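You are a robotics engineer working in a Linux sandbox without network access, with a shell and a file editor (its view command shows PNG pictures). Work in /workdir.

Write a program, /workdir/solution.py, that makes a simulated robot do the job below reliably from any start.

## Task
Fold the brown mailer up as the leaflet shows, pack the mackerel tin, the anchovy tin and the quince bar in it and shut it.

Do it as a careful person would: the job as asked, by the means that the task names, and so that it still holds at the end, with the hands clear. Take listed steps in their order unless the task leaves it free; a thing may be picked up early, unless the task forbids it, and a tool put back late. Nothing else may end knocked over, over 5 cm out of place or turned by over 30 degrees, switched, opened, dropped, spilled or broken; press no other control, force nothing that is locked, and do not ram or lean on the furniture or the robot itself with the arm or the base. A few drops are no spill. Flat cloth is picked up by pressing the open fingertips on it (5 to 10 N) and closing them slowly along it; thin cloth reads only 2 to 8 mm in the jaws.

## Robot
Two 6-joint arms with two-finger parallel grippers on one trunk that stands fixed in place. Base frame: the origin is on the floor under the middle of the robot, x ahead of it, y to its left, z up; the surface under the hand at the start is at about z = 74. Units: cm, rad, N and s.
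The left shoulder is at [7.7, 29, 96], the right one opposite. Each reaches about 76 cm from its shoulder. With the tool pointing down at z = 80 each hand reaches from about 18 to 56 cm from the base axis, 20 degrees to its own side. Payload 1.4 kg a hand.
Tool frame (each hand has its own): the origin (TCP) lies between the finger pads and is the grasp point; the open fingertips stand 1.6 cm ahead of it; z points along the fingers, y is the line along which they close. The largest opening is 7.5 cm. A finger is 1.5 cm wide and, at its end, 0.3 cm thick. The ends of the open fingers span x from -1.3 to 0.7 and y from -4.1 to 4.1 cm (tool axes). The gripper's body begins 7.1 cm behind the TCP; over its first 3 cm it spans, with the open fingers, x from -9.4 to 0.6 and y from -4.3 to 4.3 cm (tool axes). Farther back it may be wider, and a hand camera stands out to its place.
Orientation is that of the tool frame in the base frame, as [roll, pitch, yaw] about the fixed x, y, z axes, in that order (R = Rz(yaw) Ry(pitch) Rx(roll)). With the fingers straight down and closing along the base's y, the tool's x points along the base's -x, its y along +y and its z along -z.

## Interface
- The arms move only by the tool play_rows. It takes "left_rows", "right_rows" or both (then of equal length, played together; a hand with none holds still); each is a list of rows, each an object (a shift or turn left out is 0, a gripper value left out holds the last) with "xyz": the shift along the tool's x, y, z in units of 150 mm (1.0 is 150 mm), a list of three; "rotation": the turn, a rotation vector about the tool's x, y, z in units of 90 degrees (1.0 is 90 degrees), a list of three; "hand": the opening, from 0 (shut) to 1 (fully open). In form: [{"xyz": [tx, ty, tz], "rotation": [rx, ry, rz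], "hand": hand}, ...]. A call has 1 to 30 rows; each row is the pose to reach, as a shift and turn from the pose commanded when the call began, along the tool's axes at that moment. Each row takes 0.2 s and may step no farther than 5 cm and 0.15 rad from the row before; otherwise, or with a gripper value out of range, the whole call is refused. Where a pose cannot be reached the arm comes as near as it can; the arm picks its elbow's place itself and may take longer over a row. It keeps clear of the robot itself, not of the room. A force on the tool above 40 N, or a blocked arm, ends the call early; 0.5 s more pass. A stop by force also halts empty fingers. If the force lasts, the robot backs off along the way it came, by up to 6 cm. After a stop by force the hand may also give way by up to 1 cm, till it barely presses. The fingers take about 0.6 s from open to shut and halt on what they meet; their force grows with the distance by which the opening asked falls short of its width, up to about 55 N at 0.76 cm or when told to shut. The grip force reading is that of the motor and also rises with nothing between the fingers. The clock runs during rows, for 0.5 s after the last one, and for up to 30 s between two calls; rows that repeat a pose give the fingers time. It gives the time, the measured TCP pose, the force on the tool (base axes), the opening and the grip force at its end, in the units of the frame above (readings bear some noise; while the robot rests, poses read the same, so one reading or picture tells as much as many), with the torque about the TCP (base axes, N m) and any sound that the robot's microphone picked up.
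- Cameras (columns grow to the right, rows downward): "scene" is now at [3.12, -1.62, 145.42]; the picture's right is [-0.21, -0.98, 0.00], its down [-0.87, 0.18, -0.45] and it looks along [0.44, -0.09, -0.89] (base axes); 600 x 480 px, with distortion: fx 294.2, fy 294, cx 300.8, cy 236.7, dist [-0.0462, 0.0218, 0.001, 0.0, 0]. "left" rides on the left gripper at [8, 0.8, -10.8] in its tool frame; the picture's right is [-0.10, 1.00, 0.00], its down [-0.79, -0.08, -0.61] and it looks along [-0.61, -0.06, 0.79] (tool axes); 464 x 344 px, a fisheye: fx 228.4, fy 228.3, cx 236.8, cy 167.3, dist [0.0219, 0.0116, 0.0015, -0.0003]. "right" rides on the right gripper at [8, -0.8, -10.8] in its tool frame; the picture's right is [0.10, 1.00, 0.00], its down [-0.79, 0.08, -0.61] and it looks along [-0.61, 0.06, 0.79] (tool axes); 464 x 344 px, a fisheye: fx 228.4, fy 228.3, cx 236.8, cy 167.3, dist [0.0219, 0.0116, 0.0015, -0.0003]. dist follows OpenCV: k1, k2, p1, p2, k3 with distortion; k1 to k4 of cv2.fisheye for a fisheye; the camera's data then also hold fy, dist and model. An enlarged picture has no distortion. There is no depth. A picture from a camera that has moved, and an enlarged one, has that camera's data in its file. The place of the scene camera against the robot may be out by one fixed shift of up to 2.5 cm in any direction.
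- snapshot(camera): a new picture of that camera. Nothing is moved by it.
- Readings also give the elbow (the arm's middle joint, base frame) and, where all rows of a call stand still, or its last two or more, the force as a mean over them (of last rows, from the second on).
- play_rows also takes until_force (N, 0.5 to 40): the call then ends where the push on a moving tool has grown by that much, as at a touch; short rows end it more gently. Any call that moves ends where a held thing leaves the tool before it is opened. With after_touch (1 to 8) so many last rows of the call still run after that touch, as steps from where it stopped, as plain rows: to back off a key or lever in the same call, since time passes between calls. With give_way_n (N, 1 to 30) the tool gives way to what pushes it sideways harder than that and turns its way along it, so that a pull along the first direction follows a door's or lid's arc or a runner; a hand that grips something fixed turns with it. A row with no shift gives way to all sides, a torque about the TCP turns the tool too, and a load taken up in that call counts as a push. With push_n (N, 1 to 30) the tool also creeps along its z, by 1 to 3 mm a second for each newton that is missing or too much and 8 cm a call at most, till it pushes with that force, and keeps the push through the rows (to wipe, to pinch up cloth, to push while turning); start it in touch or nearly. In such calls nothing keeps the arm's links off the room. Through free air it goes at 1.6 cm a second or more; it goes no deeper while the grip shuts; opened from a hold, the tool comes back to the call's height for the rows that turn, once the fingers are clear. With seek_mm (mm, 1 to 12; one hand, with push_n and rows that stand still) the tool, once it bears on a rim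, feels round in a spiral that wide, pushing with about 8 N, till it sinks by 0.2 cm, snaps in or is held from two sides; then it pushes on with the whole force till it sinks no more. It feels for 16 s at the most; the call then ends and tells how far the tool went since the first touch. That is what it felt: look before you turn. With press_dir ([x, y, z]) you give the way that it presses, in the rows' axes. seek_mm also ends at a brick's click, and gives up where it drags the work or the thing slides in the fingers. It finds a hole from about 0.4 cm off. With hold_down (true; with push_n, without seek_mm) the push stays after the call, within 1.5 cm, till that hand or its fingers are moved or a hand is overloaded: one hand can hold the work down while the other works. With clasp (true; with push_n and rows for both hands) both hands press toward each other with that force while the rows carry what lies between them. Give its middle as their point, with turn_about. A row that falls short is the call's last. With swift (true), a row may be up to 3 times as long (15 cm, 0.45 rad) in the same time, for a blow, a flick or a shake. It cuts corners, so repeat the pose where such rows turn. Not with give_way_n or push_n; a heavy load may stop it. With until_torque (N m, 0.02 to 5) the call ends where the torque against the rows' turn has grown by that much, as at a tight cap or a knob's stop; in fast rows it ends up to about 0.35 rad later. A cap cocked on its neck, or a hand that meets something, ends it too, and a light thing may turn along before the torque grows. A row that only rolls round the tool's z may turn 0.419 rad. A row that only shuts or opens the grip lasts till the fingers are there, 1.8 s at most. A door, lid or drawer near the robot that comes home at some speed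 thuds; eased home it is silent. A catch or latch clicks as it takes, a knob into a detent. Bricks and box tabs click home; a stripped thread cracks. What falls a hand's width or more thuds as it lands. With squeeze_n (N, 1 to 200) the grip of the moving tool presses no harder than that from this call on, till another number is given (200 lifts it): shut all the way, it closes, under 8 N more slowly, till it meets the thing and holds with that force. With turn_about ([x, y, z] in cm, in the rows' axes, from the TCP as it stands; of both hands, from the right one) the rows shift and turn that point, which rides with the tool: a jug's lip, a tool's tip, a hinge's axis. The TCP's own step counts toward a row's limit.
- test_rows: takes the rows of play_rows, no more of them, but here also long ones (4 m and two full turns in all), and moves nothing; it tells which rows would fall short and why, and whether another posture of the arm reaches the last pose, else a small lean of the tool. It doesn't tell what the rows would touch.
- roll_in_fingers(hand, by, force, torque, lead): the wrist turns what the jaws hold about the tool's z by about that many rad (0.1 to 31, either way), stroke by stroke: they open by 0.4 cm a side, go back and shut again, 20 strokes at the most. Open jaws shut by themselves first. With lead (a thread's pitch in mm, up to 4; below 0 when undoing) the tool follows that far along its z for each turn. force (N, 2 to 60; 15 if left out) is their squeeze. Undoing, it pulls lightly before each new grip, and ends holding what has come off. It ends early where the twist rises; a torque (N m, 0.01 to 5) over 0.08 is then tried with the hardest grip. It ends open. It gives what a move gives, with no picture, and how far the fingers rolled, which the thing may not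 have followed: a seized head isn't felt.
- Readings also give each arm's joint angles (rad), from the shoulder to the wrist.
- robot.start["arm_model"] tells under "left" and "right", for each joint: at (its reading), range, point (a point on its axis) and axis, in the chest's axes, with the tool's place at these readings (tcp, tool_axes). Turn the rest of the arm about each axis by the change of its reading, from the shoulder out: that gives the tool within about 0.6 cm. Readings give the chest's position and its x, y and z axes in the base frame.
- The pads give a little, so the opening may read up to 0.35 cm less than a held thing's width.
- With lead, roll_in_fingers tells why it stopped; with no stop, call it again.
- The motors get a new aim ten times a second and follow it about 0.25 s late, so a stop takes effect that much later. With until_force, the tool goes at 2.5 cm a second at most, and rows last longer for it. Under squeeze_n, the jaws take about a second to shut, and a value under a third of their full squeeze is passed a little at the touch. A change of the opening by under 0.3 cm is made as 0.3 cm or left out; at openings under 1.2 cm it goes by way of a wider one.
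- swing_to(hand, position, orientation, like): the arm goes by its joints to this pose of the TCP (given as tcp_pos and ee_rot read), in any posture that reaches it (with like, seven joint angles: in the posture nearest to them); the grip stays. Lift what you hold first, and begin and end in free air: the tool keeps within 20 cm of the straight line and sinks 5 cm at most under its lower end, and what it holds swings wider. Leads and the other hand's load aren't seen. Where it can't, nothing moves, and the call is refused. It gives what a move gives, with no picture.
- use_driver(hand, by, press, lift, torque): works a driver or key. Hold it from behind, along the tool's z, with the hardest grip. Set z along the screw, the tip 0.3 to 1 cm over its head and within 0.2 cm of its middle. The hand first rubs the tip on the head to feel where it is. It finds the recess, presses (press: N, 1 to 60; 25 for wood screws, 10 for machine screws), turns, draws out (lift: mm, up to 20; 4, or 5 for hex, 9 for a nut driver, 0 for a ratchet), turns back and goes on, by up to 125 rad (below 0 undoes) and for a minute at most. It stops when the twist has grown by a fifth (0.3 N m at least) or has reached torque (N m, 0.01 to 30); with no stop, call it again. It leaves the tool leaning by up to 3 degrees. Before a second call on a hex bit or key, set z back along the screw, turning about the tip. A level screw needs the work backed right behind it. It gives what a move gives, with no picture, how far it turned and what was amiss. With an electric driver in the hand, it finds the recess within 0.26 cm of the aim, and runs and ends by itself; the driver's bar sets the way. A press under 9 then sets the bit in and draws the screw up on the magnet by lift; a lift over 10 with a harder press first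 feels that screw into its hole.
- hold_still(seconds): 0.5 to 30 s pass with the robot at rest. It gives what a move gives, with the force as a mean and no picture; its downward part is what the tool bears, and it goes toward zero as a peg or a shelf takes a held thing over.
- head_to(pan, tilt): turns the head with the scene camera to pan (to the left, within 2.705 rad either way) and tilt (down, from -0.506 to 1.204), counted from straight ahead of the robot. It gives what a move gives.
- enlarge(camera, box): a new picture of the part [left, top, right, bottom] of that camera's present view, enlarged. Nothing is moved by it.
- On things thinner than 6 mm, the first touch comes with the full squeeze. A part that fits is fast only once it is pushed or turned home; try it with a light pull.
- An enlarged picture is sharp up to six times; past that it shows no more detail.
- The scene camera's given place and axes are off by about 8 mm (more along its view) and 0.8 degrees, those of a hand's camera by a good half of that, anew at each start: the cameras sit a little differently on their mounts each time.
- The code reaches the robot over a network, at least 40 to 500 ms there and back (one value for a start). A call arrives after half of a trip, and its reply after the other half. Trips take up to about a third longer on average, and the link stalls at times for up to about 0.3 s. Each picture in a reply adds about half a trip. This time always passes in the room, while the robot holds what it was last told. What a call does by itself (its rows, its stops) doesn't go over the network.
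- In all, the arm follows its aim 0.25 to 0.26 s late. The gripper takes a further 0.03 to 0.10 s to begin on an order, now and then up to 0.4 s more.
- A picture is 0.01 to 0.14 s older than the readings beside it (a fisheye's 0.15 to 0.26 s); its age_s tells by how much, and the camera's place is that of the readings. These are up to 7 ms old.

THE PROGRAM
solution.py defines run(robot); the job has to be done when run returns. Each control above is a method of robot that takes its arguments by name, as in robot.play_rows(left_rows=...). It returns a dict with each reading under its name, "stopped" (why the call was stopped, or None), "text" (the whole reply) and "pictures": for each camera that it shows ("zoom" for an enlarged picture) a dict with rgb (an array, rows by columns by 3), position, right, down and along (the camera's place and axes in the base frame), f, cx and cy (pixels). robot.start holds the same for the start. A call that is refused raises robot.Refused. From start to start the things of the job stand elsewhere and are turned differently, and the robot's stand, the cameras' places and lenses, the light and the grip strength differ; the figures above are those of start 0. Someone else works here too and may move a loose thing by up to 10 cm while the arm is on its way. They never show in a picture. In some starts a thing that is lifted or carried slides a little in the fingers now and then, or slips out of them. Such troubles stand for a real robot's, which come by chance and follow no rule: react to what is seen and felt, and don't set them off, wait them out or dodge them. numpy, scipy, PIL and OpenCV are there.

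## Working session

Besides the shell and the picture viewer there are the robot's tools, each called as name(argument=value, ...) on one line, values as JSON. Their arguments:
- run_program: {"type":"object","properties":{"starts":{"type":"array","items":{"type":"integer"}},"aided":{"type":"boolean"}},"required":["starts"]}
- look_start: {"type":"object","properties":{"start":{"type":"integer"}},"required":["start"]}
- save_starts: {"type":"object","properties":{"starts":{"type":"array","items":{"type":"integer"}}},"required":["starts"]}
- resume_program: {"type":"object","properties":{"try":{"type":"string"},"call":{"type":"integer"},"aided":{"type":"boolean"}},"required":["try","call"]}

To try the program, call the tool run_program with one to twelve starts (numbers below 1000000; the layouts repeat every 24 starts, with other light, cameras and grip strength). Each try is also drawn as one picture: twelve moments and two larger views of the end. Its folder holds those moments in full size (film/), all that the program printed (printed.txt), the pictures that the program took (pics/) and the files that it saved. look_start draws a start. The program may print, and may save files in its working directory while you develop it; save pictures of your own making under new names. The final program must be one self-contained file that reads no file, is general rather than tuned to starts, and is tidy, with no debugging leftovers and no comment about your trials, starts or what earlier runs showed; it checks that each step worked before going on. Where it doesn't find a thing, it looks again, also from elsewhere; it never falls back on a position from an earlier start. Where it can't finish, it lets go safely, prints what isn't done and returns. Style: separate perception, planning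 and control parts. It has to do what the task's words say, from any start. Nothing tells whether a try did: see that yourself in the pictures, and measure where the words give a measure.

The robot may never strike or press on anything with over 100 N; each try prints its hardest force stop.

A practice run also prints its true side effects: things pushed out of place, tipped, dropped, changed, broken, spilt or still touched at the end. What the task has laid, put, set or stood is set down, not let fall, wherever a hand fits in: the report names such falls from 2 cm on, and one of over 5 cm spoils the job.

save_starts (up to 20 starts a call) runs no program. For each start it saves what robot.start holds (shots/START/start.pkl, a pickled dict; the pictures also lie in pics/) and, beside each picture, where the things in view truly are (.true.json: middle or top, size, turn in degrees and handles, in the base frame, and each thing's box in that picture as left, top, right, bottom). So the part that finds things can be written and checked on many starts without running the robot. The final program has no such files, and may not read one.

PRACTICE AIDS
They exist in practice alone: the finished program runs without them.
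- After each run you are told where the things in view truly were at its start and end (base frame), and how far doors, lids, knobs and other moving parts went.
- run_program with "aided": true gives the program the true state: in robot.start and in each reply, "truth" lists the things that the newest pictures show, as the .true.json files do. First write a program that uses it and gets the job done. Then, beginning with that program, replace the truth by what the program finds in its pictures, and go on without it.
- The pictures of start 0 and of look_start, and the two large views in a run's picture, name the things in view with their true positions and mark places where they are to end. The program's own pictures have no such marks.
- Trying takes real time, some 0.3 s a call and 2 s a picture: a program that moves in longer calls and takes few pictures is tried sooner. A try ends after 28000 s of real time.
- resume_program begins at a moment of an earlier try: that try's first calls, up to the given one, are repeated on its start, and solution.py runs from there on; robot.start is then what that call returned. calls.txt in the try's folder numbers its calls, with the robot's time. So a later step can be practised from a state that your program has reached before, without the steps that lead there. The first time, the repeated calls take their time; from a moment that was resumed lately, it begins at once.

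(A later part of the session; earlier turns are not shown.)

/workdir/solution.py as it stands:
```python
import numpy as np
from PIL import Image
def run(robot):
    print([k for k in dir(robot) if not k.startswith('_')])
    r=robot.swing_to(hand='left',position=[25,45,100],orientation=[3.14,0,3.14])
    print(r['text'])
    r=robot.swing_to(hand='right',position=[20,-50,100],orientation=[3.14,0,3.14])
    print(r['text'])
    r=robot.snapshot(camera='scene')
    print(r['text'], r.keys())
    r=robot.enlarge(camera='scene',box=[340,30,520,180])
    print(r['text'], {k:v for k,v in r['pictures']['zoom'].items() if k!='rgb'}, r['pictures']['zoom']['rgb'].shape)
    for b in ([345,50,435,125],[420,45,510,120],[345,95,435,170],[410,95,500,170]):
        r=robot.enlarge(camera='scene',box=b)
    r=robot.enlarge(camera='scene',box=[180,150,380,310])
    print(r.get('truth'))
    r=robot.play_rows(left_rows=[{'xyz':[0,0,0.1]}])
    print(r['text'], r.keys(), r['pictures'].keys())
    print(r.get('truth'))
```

run_program(starts=[0], aided=true)

```text
start 0: the program ran to its end; ended at 5 s after 10 calls; force stops 0; side effects: none; picture: runs/003_start0/film.png
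truly, at the start (base frame, cm): brown mailer middle [42.2, 1.6, 74.1], turned -140.0 degrees; mackerel tin middle [50.4, 32.3, 75.0], turned -24.0 degrees; brown mailer inside top [42.5, 1.3, 74.3], turned -140.0 degrees; anchovy tin middle [36.5, 24.1, 74.9], turned -176.0 degrees; quince bar middle [37.9, -48.6, 74.9], turned 59.0 degrees; brown mailer right wall top middle [29.3, -9.4, 74.1], turned to 0.0 degrees (shut 90.0, open 0.0); brown mailer right inner wall middle [26.7, -11.6, 74.1], turned to 0.0 degrees (shut 90.0, open 0.0); brown mailer right outer wall middle [31.9, -7.1, 74.1], turned to 0.0 degrees (shut 90.0, open 0.0); brown mailer front wall middle [36.0, 8.9, 74.1], turned to 0.0 degrees (shut 90.0, open 0.0); brown mailer right front ear middle [26.3, 0.5, 74.1], turned to -0.0 degrees (shut 90.0, open 0.0); brown mailer right back ear middle [38.5, -13.9, 74.1], turned to 0.0 degrees (shut 90.0, open 0.0); brown mailer left front ear middle [45.9, 17.1, 74.1], turned to -0.0 degrees (shut 90.0, open 0.0); brown mailer left outer wall middle [52.5, 10.4, 74.1], turned to 0.0 degrees (shut 90.0, open 0.0); brown mailer back wall middle [48.4, -5.7, 74.1], turned to -0.0 degrees (shut 90.0, open 0.0); brown mailer right lid wing middle [45.8, -20.4, 74.1], turned to 0.0 degrees (shut 90.0, open 0.0); brown mailer left wall top middle [55.1, 12.6, 74.1], turned to 0.0 degrees (shut 90.0, open 0.0)
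truly, at the end (base frame, cm): brown mailer middle [42.2, 1.6, 74.1], turned -140.0 degrees; mackerel tin middle [50.4, 32.3, 75.0], turned -24.0 degrees; brown mailer inside top [42.5, 1.3, 74.3], turned -140.0 degrees; anchovy tin middle [36.5, 24.1, 74.9], turned -176.0 degrees; quince bar middle [37.9, -48.6, 74.9], turned 59.0 degrees; brown mailer left front ear middle [45.9, 17.1, 74.1], turned to -0.0 degrees (shut 90.0, open 0.0); brown mailer front wall middle [36.0, 8.9, 74.1], turned to 0.0 degrees (shut 90.0, open 0.0)
truly, parts that move: brown mailer right wall top turns from 90 (shut) to 0 (open) degrees: 0 at the start, 0 to 0 on the way, 0 at the end; brown mailer right inner wall turns from 90 (shut) to 0 (open) degrees: 0 at the start, 0 to 0 on the way, 0 at the end; brown mailer right outer wall turns from 90 (shut) to 0 (open) degrees: 0 at the start, 0 to 0 on the way, 0 at the end; brown mailer front wall turns from 90 (shut) to 0 (open) degrees: 0 at the start, 0 to 0 on the way, 0 at the end; brown mailer right front ear turns from 90 (shut) to 0 (open) degrees: -0 at the start, -0 to -0 on the way, -0 at the end; brown mailer right back ear turns from 90 (shut) to 0 (open) degrees: 0 at the start, 0 to 0 on the way, 0 at the end; brown mailer left front ear turns from 90 (shut) to 0 (open) degrees: -0 at the start, -0 to -0 on the way, -0 at the end; brown mailer left outer wall turns from 90 (shut) to 0 (open) degrees: 0 at the start, 0 to 0 on the way, 0 at the end
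.0, 75.8]}, {'name': 'brown mailer left front ear', 'centre': [45.9, 17.1, 74.1], 'handles': [[47.9, 18.3, 74.1]], 'moves': 'turns', 'axis': [0.65, -0.76, 0.0], 'pivot': [43.6, 15.4, 74.1], 'now': -0.0, 'shut_open': [90.0, 0.0]}]
clock: 5.1
left_tcp_pos: [25.13, 45.06, 98.49]
left_ee_rot: [-3.142, -0.005, 3.14]
left_force: [1.1, 0.8, 2.3]
left_ft_torque: [-0.03, 0.05, 0.03]
left_grip_width: 7.49
left_grasp_force: 0.0
left_joint angles: [-0.567, 0.031, 0.0, 1.777, 1.34, 1.574, -0.569]
left_elbow: [8.38, 31.48, 122.4]
right_tcp_pos: [20.17, -50.26, 99.91]
right_ee_rot: [-3.138, -0.007, 3.14]
right_force: [2.1, -1.4, 1.8]
right_ft_torque: [-0.06, 0.03, -0.01]
right_grip_width: 7.49
right_grasp_force: 0.1
right_joint angles: [-0.826, 0.014, 0.0, 1.737, 1.393, 1.578, -0.824]
right_elbow: [7.59, -31.71, 122.41]
left joints allow a turn about the tool's z of: [1.396, -2.793]
chest position: [0.01, 0.01, 95.99]
chest axes: [[1.0, 0.0, 0.0], [0.0, 1.0, 0.0], [0.0, 0.0, 1.0]]
head pan, tilt: [-0.206, 1.103] dict_keys(['stopped', 'text', 'clock', 'left_tcp_pos', 'left_ee_rot', 'left_force', 'left_ft_torque', 'left_grip_width', 'left_grasp_force', 'left_joint angles', 'left_elbow', 'right_tcp_pos', 'right_ee_rot', 'right_force', 'right_ft_torque', 'right_grip_width', 'right_grasp_force', 'right_joint angles', 'right_elbow', "left joints allow a turn about the tool's z of", 'chest position', 'chest axes', 'head pan, tilt', 'truth', 'pictures']) dict_keys([])
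[{'name': 'brown mailer', 'centre': [42.2, 1.6, 74.1], 'size': [20.6, 12.8, 0.3], 'yaw': -140.0, 'tilt': 0, 'foot_top_z': [74.0, 74.3]}, {'name': 'mackerel tin', 'centre': [50.4, 32.3, 75.0], 'size': [10.0, 5.4, 2.0], 'yaw': -24.0, 'tilt': 0, 'foot_top_z': [74.0, 76.0]}, {'name': 'brown mailer inside', 'top': [42.5, 1.3, 74.3], 'size': [16.2, 10.1], 'yaw': -140.0}, {'name': 'anchovy tin', 'centre': [36.5, 24.1, 74.9], 'size': [10.0, 4.6, 1.8], 'yaw': -176.0, 'tilt': 0, 'foot_top_z': [74.0, 75.8]}, {'name': 'quince bar', 'centre': [37.9, -48.6, 74.9], 'size': [9.6, 4.4, 1.8], 'yaw': 59.0, 'tilt': 0, 'foot_top_z': [74.0, 75.8]}, {'name': 'brown mailer left front ear', 'centre': [45.9, 17.1, 74.1], 'handles': [[47.9, 18.3, 74.1]], 'moves': 'turns', 'axis': [0.65, -0.76, 0.0], 'pivot': [43.6, 15.4, 74.1], 'now': -0.0, 'shut_open': [90.0, 0.0]}, {'name': 'brown mailer front wall', 'centre': [36.0, 8.9, 74.1], 'moves': 'turns', 'axis': [0.76, 0.65, 0.0], 'pivot': [38.1, 6.5, 74.1], 'now': 0.0, 'shut_open': [90.0, 0.0]}]
```

```bash
cd /workdir; ls -R runs/003_start0 | head -50; cat runs/003_start0/calls.txt; head -c 1500 runs/003_start0/printed.txt; grep -n "cx" runs/003_start0/printed.txt | cut -c1-700; python3 -c "import mujoco,cv2;print(mujoco.__version__,cv2.__version__)"
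```

```text
runs/003_start0:
calls.txt
film
film.png
pics
printed.txt
solution.py

runs/003_start0/film:
00_0s.png
01_0s.png
02_0s.png
03_3s.png
04_3s.png
05_3s.png
06_3s.png
07_3s.png
08_3s.png
09_5s.png
10_5s.png
11_5s.png

runs/003_start0/pics:
000_left.json
000_left.png
000_right.json
000_right.png
000_scene.json
000_scene.png
003_scene.json
003_scene.png
004_zoom.json
004_zoom.png
005_zoom.json
005_zoom.png
006_zoom.json
006_zoom.png
007_zoom.json
007_zoom.png
008_zoom.json
008_zoom.png
009_zoom.json
009_zoom.png
1 1.5 s swing_to
2 3.3 s swing_to
3 3.4 s snapshot
4 3.5 s enlarge
5 3.7 s enlarge
6 3.8 s enlarge
7 4.0 s enlarge
8 4.1 s enlarge
9 4.3 s enlarge
10 5.1 s play_rows
['Refused', 'start']
clock: 1.5
left_tcp_pos: [25.38, 45.22, 99.94]
left_ee_rot: [3.136, 0.003, 3.141]
left_force: [2.0, 1.3, 1.4]
left_ft_torque: [0.07, -0.03, 0.05]
left_grip_width: 7.49
left_grasp_force: 0.0
left_joint angles: [-0.567, 0.033, 0.0, 1.714, 1.388, 1.573, -0.567]
left_elbow: [8.4, 31.6, 122.41]
right_tcp_pos: [26.19, -7.13, 97.95]
right_ee_rot: [3.133, -0.002, -3.138]
right_force: [-0.2, -1.5, 0.5]
right_ft_torque: [0.0, 0.0, 0.03]
right_grip_width: 7.49
right_grasp_force: 0.1
right_joint angles: [0.745, 0.239, 0.0, 1.559, 1.34, 1.564, 0.742]
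right_elbow: [12.11, -24.4, 121.6]
chest position: [0.01, 0.01, 95.99]
chest axes: [[1.0, 0.0001, 0.0], [-0.0001, 1.0, 0.0], [0.0, 0.0, 1.0]]
head pan, tilt: [-0.206, 1.103]
clock: 3.3
left_tcp_pos: [25.28, 45.17, 99.92]
left_ee_rot: [3.138, 0.002, 3.141]
left_force: [2.2, 0.4, 0.8]
left_ft_torque: [0.03, -0.07, 0.02]
left_grip_width: 7.49
left_grasp_force: 0.0
left_joint angles: [-0.567, 0.033, 0.0, 1.714, 1.391, 1.574, -0.567]
left_elbow: [8.4, 31.6, 122.41]
right_tcp_pos: [20.19, -50.29, 99.98]
right_ee_rot: [-3.136, -0.005, -3.142]
right_force: [2.1, -1.9, 2.0]
right_ft_torque: [-0.02, 0.01, -0.02]
right_grip_width: 7.49
right_grasp_force: 0.0
right_joint angles: [-0.824, 0.014, 0.0, 1.735, 1.393, 1.578, -0.824]
right_elbow: [7.59, -31.71, 122.41]
chest position: [0.01, 0.01, 95.99]
chest axes: [[1.0, -0.0001, 0.0], [0.0001, 1.0, 0.0], [0.0, 0.0, 1.0]]
head pan, tilt: [-0.206, 1.103]
taken dict_keys(['stopped', 'text'43:3.07 times; it has an f, cx and cy of its own {'position': array([  3.12,  -1.62, 145.42]), 'right': array([-0.2054, -0.9787,  0.    ]), 'down': array([-0.8737,  0.1834, -0.4506]), 'along': array([ 0.441 , -0.0926, -0.8927]), 'f': 903.8, 'cx': -106.1, 'cy': 653.4, 'age_s': 0.11} (479, 600, 3)
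3.10.0 4.12.0
```

View /workdir/runs/003_start0/pics/004_zoom.png

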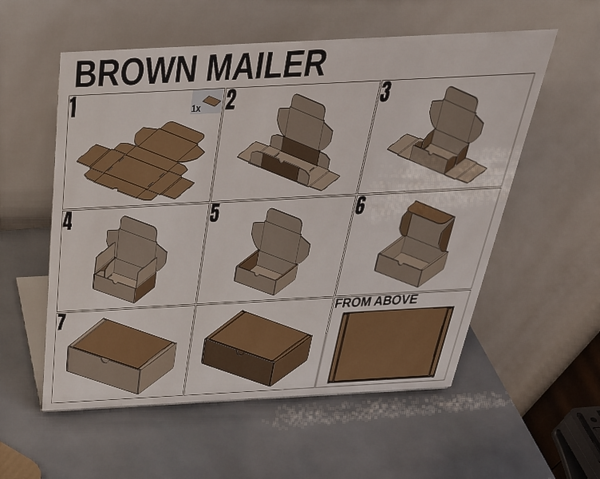

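View /workdir/runs/003_start0/pics/009_zoom.png

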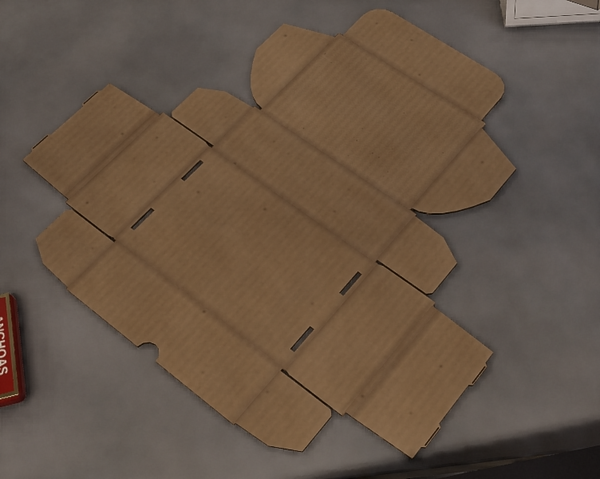

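View /workdir/runs/003_start0/film.png

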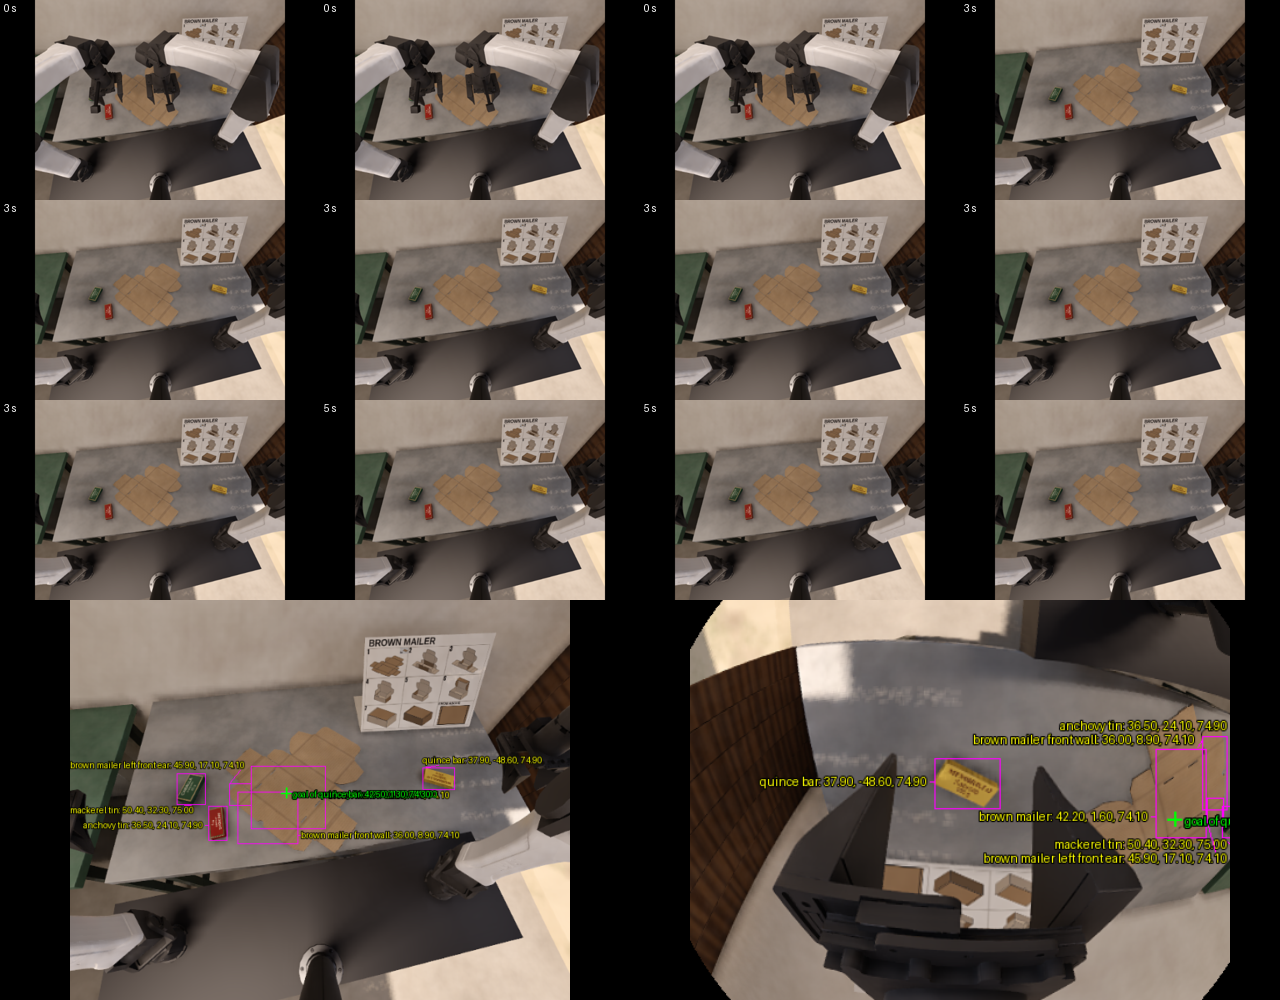

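```bash
cd /workdir; python3 -c "
from PIL import Image
import numpy as np
ims=[Image.open(f'runs/003_start0/pics/00{i}_zoom.png').resize((900,720),Image.LANCZOS) for i in (5,6,7,8)]
ims=[np.clip(np.array(i)*1.6,0,255).astype('uint8') for i in ims]
Image.fromarray(np.vstack([np.hstack(ims[:2]),np.hstack(ims[2:])])).save('tmp/leaf.png')"
```

```text
(no output)
```

View /workdir/tmp/leaf.png

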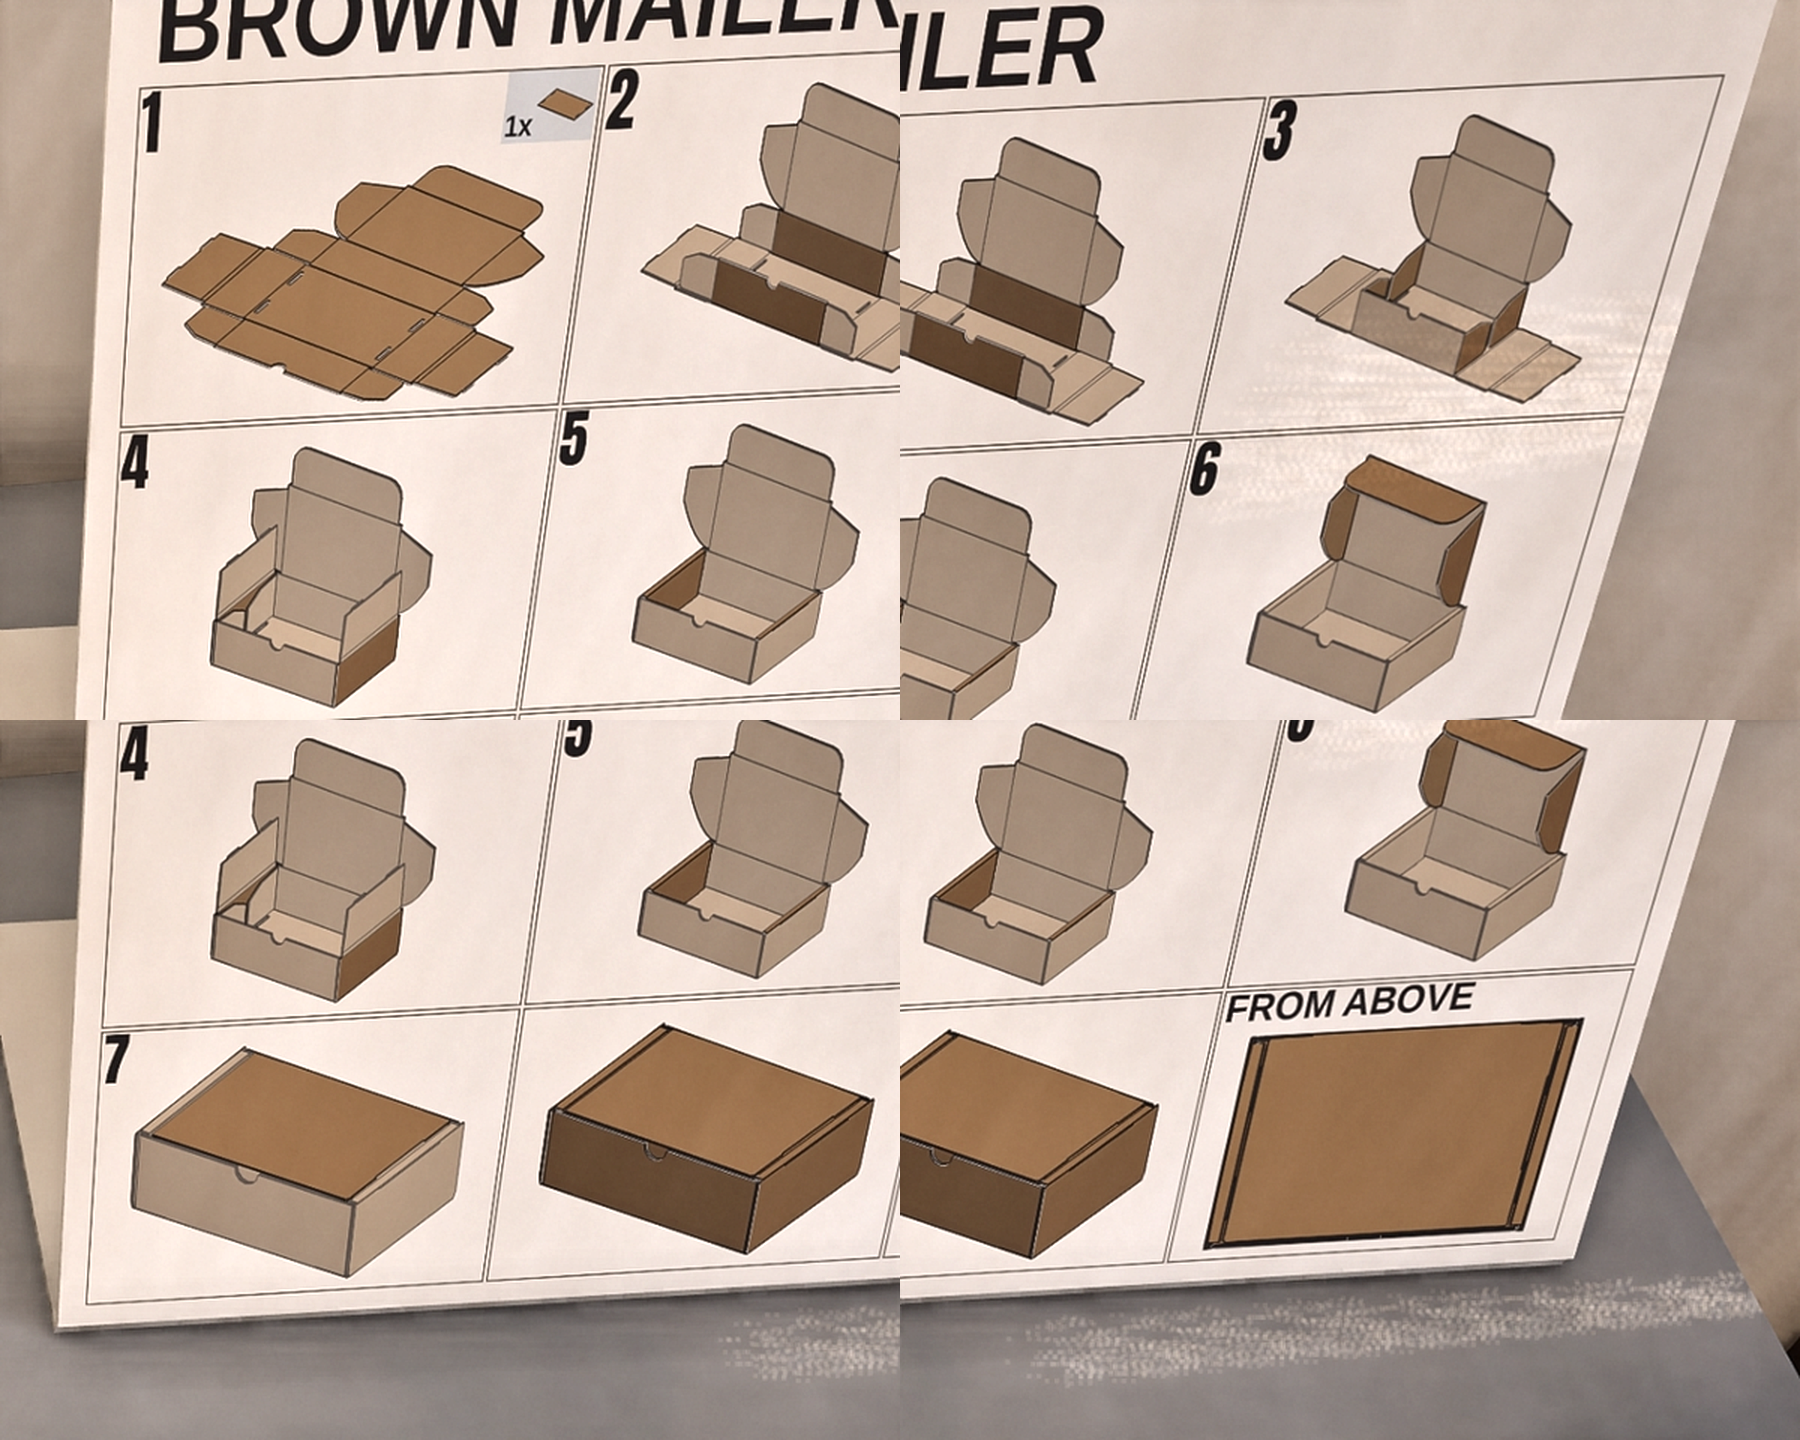

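```bash
cd /workdir; cat > tmp/geo.py <<'E'
import json,pickle,numpy as np,collections
np.set_printoptions(precision=2,suppress=True,linewidth=200)
A=collections.defaultdict(list)
for i in range(24):
    T={}
    for c in ['scene','left','right']:
        for t in json.load(open(f'shots/{i}/pics/000_{c}.true.json'))['things']: T[t['name']]=t
    m=T['brown mailer']; a=np.radians(m['yaw']); c=np.array(m['centre'])
    # refine yaw from side walls
    v=None
    if 'brown mailer right wall top' in T and 'brown mailer left wall top' in T:
        v=np.array(T['brown mailer right wall top']['pivot'])-T['brown mailer left wall top']['pivot']; a=np.arctan2(v[1],v[0])
    R=np.array([[np.cos(a),np.sin(a),0],[-np.sin(a),np.cos(a),0],[0,0,1]])
    for n,t in T.items():
        if n.startswith('brown mailer '):
            for k in ['centre','pivot','top']:
                if k in t: A[n,k].append(R@(t[k]-c))
            if 'handles' in t: A[n,'h'].append(R@(t['handles'][0]-c))
            if 'axis' in t: A[n,'axis'].append(R@t['axis']); A[n,'now'].append([t['now'],*t['shut_open']])
for k in sorted(A): print(k[0][13:],k[1],np.mean(A[k],0),np.std(A[k],0),len(A[k]))
E
python3 tmp/geo.py; cat runs/003_start0/pics/009_zoom.json
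```

```text
back wall axis [ 1. -0.  0.] [0. 0. 0.] 18
back wall centre [0.01 9.55 0.  ] [0.04 0.03 0.  ] 18
back wall now [ 0. 90.  0.] [0. 0. 0.] 18
back wall pivot [-0.   6.4  0. ] [0.05 0.04 0.  ] 18
front wall axis [-1.  0.  0.] [0. 0. 0.] 22
front wall centre [-0.02 -9.53  0.  ] [0.05 0.05 0.  ] 22
front wall now [ 0. 90.  0.] [0. 0. 0.] 22
front wall pivot [-0.01 -6.4   0.  ] [0.04 0.04 0.  ] 22
inside top [0.01 0.4  0.2 ] [0.04 0.03 0.  ] 24
left back ear axis [0. 1. 0.] [0. 0. 0.] 15
left back ear centre [-12.87   9.42   0.  ] [0.05 0.05 0.  ] 15
left back ear h [-15.18   9.04   0.  ] [0.05 0.06 0.  ] 15
left back ear now [ 0. 90.  0.] [0. 0. 0.] 15
left back ear pivot [-10.     9.61   0.  ] [0.04 0.05 0.  ] 15
left front ear axis [0. 1. 0.] [0. 0. 0.] 21
left front ear centre [-12.86  -9.41   0.  ] [0.05 0.06 0.  ] 21
left front ear h [-15.19  -9.01   0.  ] [0.06 0.07 0.  ] 21
left front ear now [ 0. 90.  0.] [0. 0. 0.] 21
left front ear pivot [-10.    -9.62   0.  ] [0.05 0.05 0.  ] 21
left inner wall axis [0. 1. 0.] [0. 0. 0.] 15
left inner wall centre [-20.41   0.01   0.  ] [0.04 0.06 0.  ] 15
left inner wall h [-22.73   0.01   0.  ] [0.04 0.08 0.  ] 15
left inner wall now [ 0. 90.  0.] [0. 0. 0.] 15
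left inner wall pivot [-17.3   0.    0. ] [0.04 0.06 0.  ] 15
left lid wing axis [0. 1. 0.] [0. 0. 0.] 10
left lid wing centre [-11.53  19.07   0.  ] [0.1  0.03 0.  ] 10
left lid wing h [-13.78  20.44   0.  ] [0.1  0.07 0.  ] 10
left lid wing now [ 0. 90.  0.] [0. 0. 0.] 10
left lid wing pivot [-9.2  18.77  0.  ] [0.09 0.05 0.  ] 10
left outer wall axis [0. 1. 0.] [0. 0. 0.] 20
left outer wall centre [-13.5    0.01   0.  ] [0.05 0.05 0.  ] 20
left outer wall now [ 0. 90.  0.] [0. 0. 0.] 20
left outer wall pivot [-10.34   0.     0.  ] [0.04 0.06 0.  ] 20
left wall top axis [0. 1. 0.] [0. 0. 0.] 17
left wall top centre [-16.98   0.01   0.  ] [0.04 0.05 0.  ] 17
left wall top now [ 0. 90.  0.] [0. 0. 0.] 17
left wall top pivot [-16.63   0.     0.  ] [0.04 0.05 0.  ] 17
lid axis [ 1. -0.  0.] [0.   0.01 0.  ] 12
lid centre [ 0.02 18.94  0.  ] [0.09 0.03 0.  ] 12
lid now [ 0. 90.  0.] [0. 0. 0.] 12
lid pivot [ 0.   12.69  0.  ] [0.07 0.04 0.  ] 12
right back ear axis [-0. -1.  0.] [0. 0. 0.] 18
right back ear centre [12.86  9.39  0.  ] [0.06 0.07 0.  ] 18
right back ear h [15.21  9.02  0.01] [0.05 0.07 0.02] 18
right back ear now [ 0. 90.  0.] [0. 0. 0.] 18
right back ear pivot [10.    9.62  0.  ] [0.05 0.05 0.  ] 18
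right front ear axis [-0. -1.  0.] [0. 0. 0.] 20
right front ear centre [12.86 -9.44  0.  ] [0.05 0.06 0.  ] 20
right front ear h [15.18 -9.02  0.  ] [0.05 0.06 0.  ] 20
right front ear now [ 0. 90.  0.] [0. 0. 0.] 20
right front ear pivot [ 9.99 -9.62  0.  ] [0.05 0.05 0.  ] 20
right inner wall axis [-0. -1.  0.] [0. 0. 0.] 17
right inner wall centre [20.4  -0.01  0.  ] [0.04 0.09 0.  ] 17
right inner wall h [22.74 -0.01  0.  ] [0.04 0.08 0.  ] 17
right inner wall now [ 0. 90.  0.] [0. 0. 0.] 17
right inner wall pivot [17.3  -0.01  0.  ] [0.04 0.08 0.  ] 17
right lid wing axis [-0. -1.  0.] [0.01 0.   0.  ] 12
right lid wing centre [11.56 19.05  0.  ] [0.09 0.07 0.  ] 12
right lid wing h [13.83 20.4   0.  ] [0.1  0.09 0.  ] 12
right lid wing now [ 0. 90.  0.] [0. 0. 0.] 12
right lid wing pivot [ 9.2  18.75  0.  ] [0.08 0.06 0.  ] 12
right outer wall axis [-0. -1.  0.] [0. 0. 0.] 20
right outer wall centre [13.5 -0.   0. ] [0.04 0.06 0.  ] 20
right outer wall now [ 0. 90.  0.] [0. 0. 0.] 20
right outer wall pivot [10.33  0.    0.  ] [0.04 0.05 0.  ] 20
right wall top axis [-0. -1.  0.] [0. 0. 0.] 19
right wall top centre [16.98 -0.    0.  ] [0.03 0.07 0.  ] 19
right wall top now [ 0. 90.  0.] [0. 0. 0.] 19
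right wall top pivot [16.62 -0.    0.  ] [0.04 0.06 0.  ] 19
tuck flap axis [ 1. -0.  0.] [0.   0.01 0.  ] 8
tuck flap centre [ 0.02 27.95  0.  ] [0.16 0.03 0.  ] 8
tuck flap h [ 0.02 29.95  0.  ] [0.16 0.04 0.  ] 8
tuck flap now [ 0. 90.  0.] [0. 0. 0.] 8
tuck flap pivot [ 0.   25.13  0.  ] [0.13 0.02 0.  ] 8
{"position": [3.12, -1.62, 145.42], "right": [-0.2053, -0.9787, 0.0], "down": [-0.8737, 0.1833, -0.4506], "along": [0.441, -0.0925, -0.8927], "f": 870.9, "cx": 362.5, "cy": 259.8, "age_s": 0.094}
```

```bash
cd /workdir; cat > tmp/rect.py <<'E'
import json,numpy as np,cv2
from PIL import Image
from scipy.optimize import least_squares
p=json.load(open('runs/003_start0/pics/009_zoom.json'));im=np.array(Image.open('runs/003_start0/pics/009_zoom.png').convert('RGB'))
a=np.radians(-139.7);S=24
xs=np.arange(-26,26,1/S);ys=np.arange(33,-15,-1/S)
X,Y=np.meshgrid(xs,ys)
P=np.stack([42.2+np.cos(a)*X-np.sin(a)*Y,1.6+np.sin(a)*X+np.cos(a)*Y,74.3+0*X],-1)-p['position']
z=P@p['along'];u=p['f']*(P@p['right'])/z+p['cx'];v=p['f']*(P@p['down'])/z+p['cy']
o=cv2.remap(im,u.astype('f4'),v.astype('f4'),cv2.INTER_CUBIC)
o=np.clip(o*1.7,0,255).astype('uint8')
for x in range(-25,26,5):
    cv2.line(o,(int((x+26)*S),0),(int((x+26)*S),20),(0,0,255),1);cv2.putText(o,str(x),(int((x+26)*S),35),0,.5,(0,0,255))
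for y in range(-15,31,5):
    cv2.line(o,(0,int((33-y)*S)),(20,int((33-y)*S)),(0,0,255),1);cv2.putText(o,str(y),(22,int((33-y)*S)),0,.5,(0,0,255))
Image.fromarray(o).save('tmp/rect.png')
E
python3 tmp/rect.py
```

```text
(no output)
```

View /workdir/tmp/rect.png

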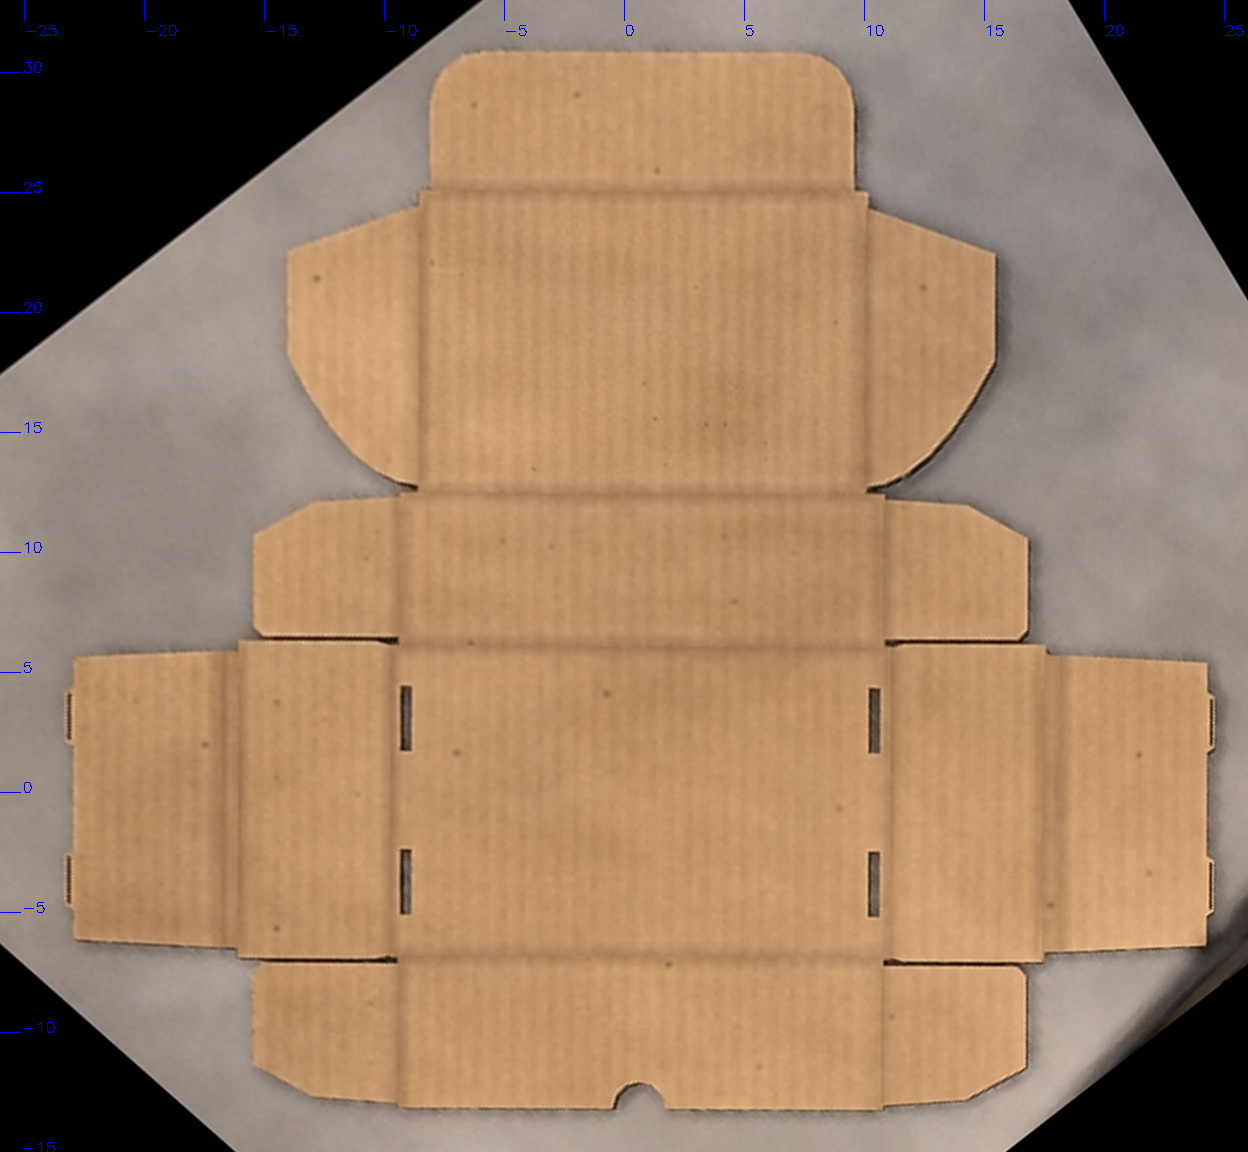

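```bash
mkdir -p /workdir/dev; cd /workdir
cat > dev/kin.py <<'E'
import math
import numpy as np
from scipy.spatial.transform import Rotation as Rot

SIDE = {'left': 1.0, 'right': -1.0}
Q_LO = np.array([-2.583, -1.535, 0.035, -1.535, 0.035, -2.059])
Q_HI = np.array([3.019, 2.059, 3.054, 1.535, 3.106, 2.059])
UPPER, FORE, FORE_BEND, WRIST, HAND, CRANK = 26.4, 25.22, 0.240, 7.39, 16.63, 4.42

def unit(v):
    v = np.asarray(v, float)
    return v / np.linalg.norm(v)

def rot(axis, angle):
    return Rot.from_rotvec(unit(axis) * angle).as_matrix()

def ik(hand, p, R):
    """Joint angles (elbow up) for a tool pose, or None when out of reach."""
    s = SIDE[hand]
    w = np.asarray(p) - HAND * R[:, 2] - CRANK * R[:, 0] - (6.0, 30.0 * s, 96.0)
    head = math.atan2(w[1], w[0])
    er = np.array([math.cos(head), math.sin(head), 0.0]); en = np.array([-er[1], er[0], 0.0])
    z = R[:, 2]
    pitch = math.atan2(z @ er, z[2]) % (2 * math.pi)
    side = math.asin(max(-1, min(1, z @ en)))
    link = er * math.sin(pitch) + np.array([0, 0, math.cos(pitch)])
    r = math.hypot(w[0], w[1]) - 2.0 - WRIST * math.sin(pitch)
    h = w[2] - WRIST * math.cos(pitch)
    d = math.hypot(r, h)
    c = (d * d - UPPER ** 2 - FORE ** 2) / (2 * UPPER * FORE)
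    if abs(c) > 1:
        return None
    bend = math.acos(c)
    q2 = math.atan2(r, h) - math.atan2(FORE * math.sin(bend), UPPER + FORE * c)
    q4 = bend + FORE_BEND
    x0 = np.cross(en, link)
    y0 = np.cross(z, x0)
    roll = math.atan2(R[:, 0] @ y0, R[:, 0] @ x0)
    return np.array([-s * head, q2, q4, pitch - q2 - q4, math.pi / 2 + s * side, -s * roll])

def margin(hand, p, R):
    q = ik(hand, p, R)
    if q is None: return -1.0
    return float(min((q - Q_LO).min(), (Q_HI - q).min(), q[2] - FORE_BEND - 0.1))

def arm_points(hand, p, R):
    q = ik(hand, p, R); s = SIDE[hand]
    er = np.array([math.cos(-s * q[0]), math.sin(-s * q[0]), 0]); ez = np.array([0, 0, 1.0])
    sh = np.array([6, 30 * s, 96.0]) + 2 * er
    el = sh + UPPER * (er * math.sin(q[1]) + ez * math.cos(q[1]))
    a = q[1] + q[2] - FORE_BEND
    wr = el + FORE * (er * math.sin(a) + ez * math.cos(a))
    return sh, el, wr, np.asarray(p) - HAND * R[:, 2] - CRANK * R[:, 0]

def frame(z, x):
    z = unit(z); x = np.asarray(x, float); x = unit(x - (x @ z) * z)
    return np.column_stack([x, np.cross(z, x), z])
E
cat > dev/mot.py <<'E'
TIP = np.array([-0.3, 0.0, 1.6])
class Arms:
    def __init__(self, robot):
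        self.robot = robot; self.r = robot.start; self.n = 0
        self.cmd = {h: self.meas(h) for h in SIDE}
        self.T = {}; self.keep(self.r)
    def keep(self, r):
        if 'left_tcp_pos' in r: self.r = r
        for t in r.get('truth') or []: self.T[t['name'].replace('brown mailer ', '')] = t
        return r
    def call(self, name, **k):
        self.n += 1
        return self.keep(getattr(self.robot, name)(**k))
    def meas(self, h):
        return np.array(self.r[h + '_tcp_pos'], float), Rot.from_euler('xyz', self.r[h + '_ee_rot']).as_matrix()
    def tip(self, h):
        p, R = self.meas(h); return p + R @ TIP
    def swing(self, h, p, R):
        q = ik(h, p, R); k = {}
        if q is not None: k['like'] = [float(v) for v in np.insert(q, 2, 0.0)]
        r = self.call('swing_to', hand=h, position=[float(v) for v in p], orientation=[float(v) for v in Rot.from_matrix(R).as_euler('xyz')], **k)
        self.cmd[h] = (np.array(p, float), R); return r
    def move(self, step=2.0, turn=0.12, hold=0, **kw):
        """left/right: list of (p, R[, hand]) waypoints, played together."""
        paths = {h: kw.pop(h) for h in SIDE if h in kw}
        n = max(len(v) for v in paths.values())
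        rows = {h: [] for h in paths}; cur = {h: self.cmd[h] for h in paths}
        for i in range(n):
            tg = {h: v[min(i, len(v) - 1)] for h, v in paths.items()}
            rv = {h: Rot.from_matrix(cur[h][1].T @ tg[h][1]).as_rotvec() for h in paths}
            m = max(1, *[math.ceil(max(np.linalg.norm(tg[h][0] - cur[h][0]) / step, np.linalg.norm(rv[h]) / turn) - 1e-6) for h in paths])
            for h in paths:
                for j in range(1, m + 1):
                    rows[h].append((cur[h][0] + (tg[h][0] - cur[h][0]) * j / m, cur[h][1] @ Rot.from_rotvec(rv[h] * j / m).as_matrix(), tg[h][2] if len(tg[h]) > 2 else None))
                cur[h] = (np.array(tg[h][0], float), tg[h][1])
        for h in paths: rows[h] += [rows[h][-1]] * hold
        tot = len(rows[h])
        for a in range(0, tot, 30):
            args = {}
            for h in paths:
                p0, R0 = self.cmd[h]; out = []
                for p, R, g in rows[h][a:a + 30]:
                    if margin(h, p, R) < -0.01: print('  !reach', h, p.round(1), None if ik(h, p, R) is None else ik(h, p, R).round(2))
                    row = {'xyz': (R0.T @ (p - p0) / 15).tolist(), 'rotation': (Rot.from_matrix(R0.T @ R).as_rotvec() / (math.pi / 2)).tolist()}
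                    if g is not None: row['hand'] = float(g)
                    out.append(row)
                args[h + '_rows'] = out
            r = self.call('play_rows', **args, **kw)
            for h in paths: self.cmd[h] = rows[h][a:a + 30][-1][:2]
            if r['stopped']:
                print('  stopped:', r['stopped'])
                for h in paths: self.cmd[h] = (self.meas(h)[0], self.meas(h)[1])
                break
        return r
    def grip(self, h, g, **kw):
        return self.move(**{h: [(*self.cmd[h], g)]}, **kw)
def at(tip, R, g=None):
    p = np.asarray(tip, float) - R @ TIP
    return (p, R) if g is None else (p, R, g)
np.set_printoptions(precision=2, suppress=True, linewidth=200)
E
cat > dev/b.sh <<'E'
#!/bin/bash
# build an experiment into solution.py
cd /workdir; cat dev/kin.py dev/mot.py "$@" > solution.py; python3 -m py_compile solution.py
E
chmod +x dev/b.sh
cat > tmp/t.py <<'E'
import sys,pickle;sys.path.insert(0,'dev')
from kin import *
np.set_printoptions(precision=3,suppress=True)
for i in [0,1,16,17]:
    d=pickle.load(open(f'shots/{i}/start.pkl','rb'))
    for h in SIDE:
        R=Rot.from_euler('xyz',d[h+'_ee_rot']).as_matrix()
        print(h,ik(h,d[h+'_tcp_pos'],R),d[h+'_joint angles'])
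cam=np.array([3,-1.6,145.4]); p=np.array([32,-5,104.])
v=unit(cam-p)
for name,z in [('side',[0.5,1,0])]:
  for ax in (0,1):
   for sg in (1,-1):
    z=unit(np.array(z)-(np.array(z)@v)*v)
    x=v*sg if ax==0 else np.cross(v*sg,z)
    R=frame(z,x);print(ax,sg,margin('right',p,R),ik('right',p,R))
E
python3 tmp/t.py
```

```text
left [0.508 0.219 1.597 1.324 1.563 0.509] [0.51, 0.218, 0.0, 1.597, 1.325, 1.564, 0.508]
right [0.746 0.242 1.556 1.341 1.565 0.742] [0.745, 0.239, 0.0, 1.559, 1.34, 1.564, 0.742]
left [0.566 0.315 1.563 1.257 1.565 0.562] [0.565, 0.314, 0.0, 1.566, 1.255, 1.564, 0.562]
right [0.284 0.237 1.56  1.344 1.564 0.284] [0.284, 0.236, 0.0, 1.562, 1.344, 1.564, 0.286]
left [-0.62   0.082  1.773  1.285  1.582 -0.618] [-0.62, 0.08, 0.0, 1.773, 1.285, 1.581, -0.618]
right [0.383 0.379 1.477 1.279 1.564 0.379] [0.382, 0.379, 0.0, 1.477, 1.279, 1.564, 0.379]
left [-0.592  0.426  1.404  1.302  1.582 -0.59 ] [-0.593, 0.424, 0.0, 1.407, 1.302, 1.581, -0.592]
right [0.474 0.17  1.459 1.508 1.564 0.472] [0.475, 0.171, 0.0, 1.459, 1.51, 1.564, 0.473]
0 1 -0.6646696737995654 [ 0.387  0.383  2.773 -1.826  0.755  2.724]
0 -1 0.19284140977641107 [ 0.508 -0.236  2.861 -1.27   0.873 -0.455]
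1 1 0.08596410802646792 [ 0.325  0.043  2.719 -1.449  0.695  1.176]
1 -1 -0.2416052853216184 [ 0.584  0.2    2.944 -1.777  0.948 -2.046]
```

```bash
cd /workdir; cat > dev/e1.py <<'E'
def proj(p,P):
    d=np.asarray(P)-p['position']; z=d@p['along']
    return np.array([p['f']*(d@p['right'])/z+p['cx'],p['f']*(d@p['down'])/z+p['cy']])
def run(robot):
    A=Arms(robot)
    sc=robot.start['pictures']['scene']
    A.swing('left',[25,45,100],frame([0,0,-1],[-1,0,0]))
    cam=sc['position']; p=np.array([36,-3,100.]); v=unit(cam-p)
    z=np.array([0.5,1,0]); z=unit(z-(z@v)*v)
    for ax,sg in ((0,-1),(1,1)):
        R=frame(z,v*sg if ax==0 else np.cross(v*sg,z)); print(margin('right',p,R))
        A.swing('right',p,R)
        for g in (1,0):
            A.grip('right',g); A.call('hold_still',seconds=0.5)
            c=proj(sc,p-8*z)
            A.call('enlarge',camera='scene',box=[int(c[0]-110),int(c[1]-88),int(c[0]+110),int(c[1]+88)])
            print(A.n,A.meas('right'),A.r['right_grip_width'],A.r['right_grasp_force'])
            c=proj(sc,p-2*z)
            A.call('enlarge',camera='scene',box=[int(c[0]-50),int(c[1]-40),int(c[0]+50),int(c[1]+40)])
E
dev/b.sh dev/e1.py
```

```text
(no output)
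```

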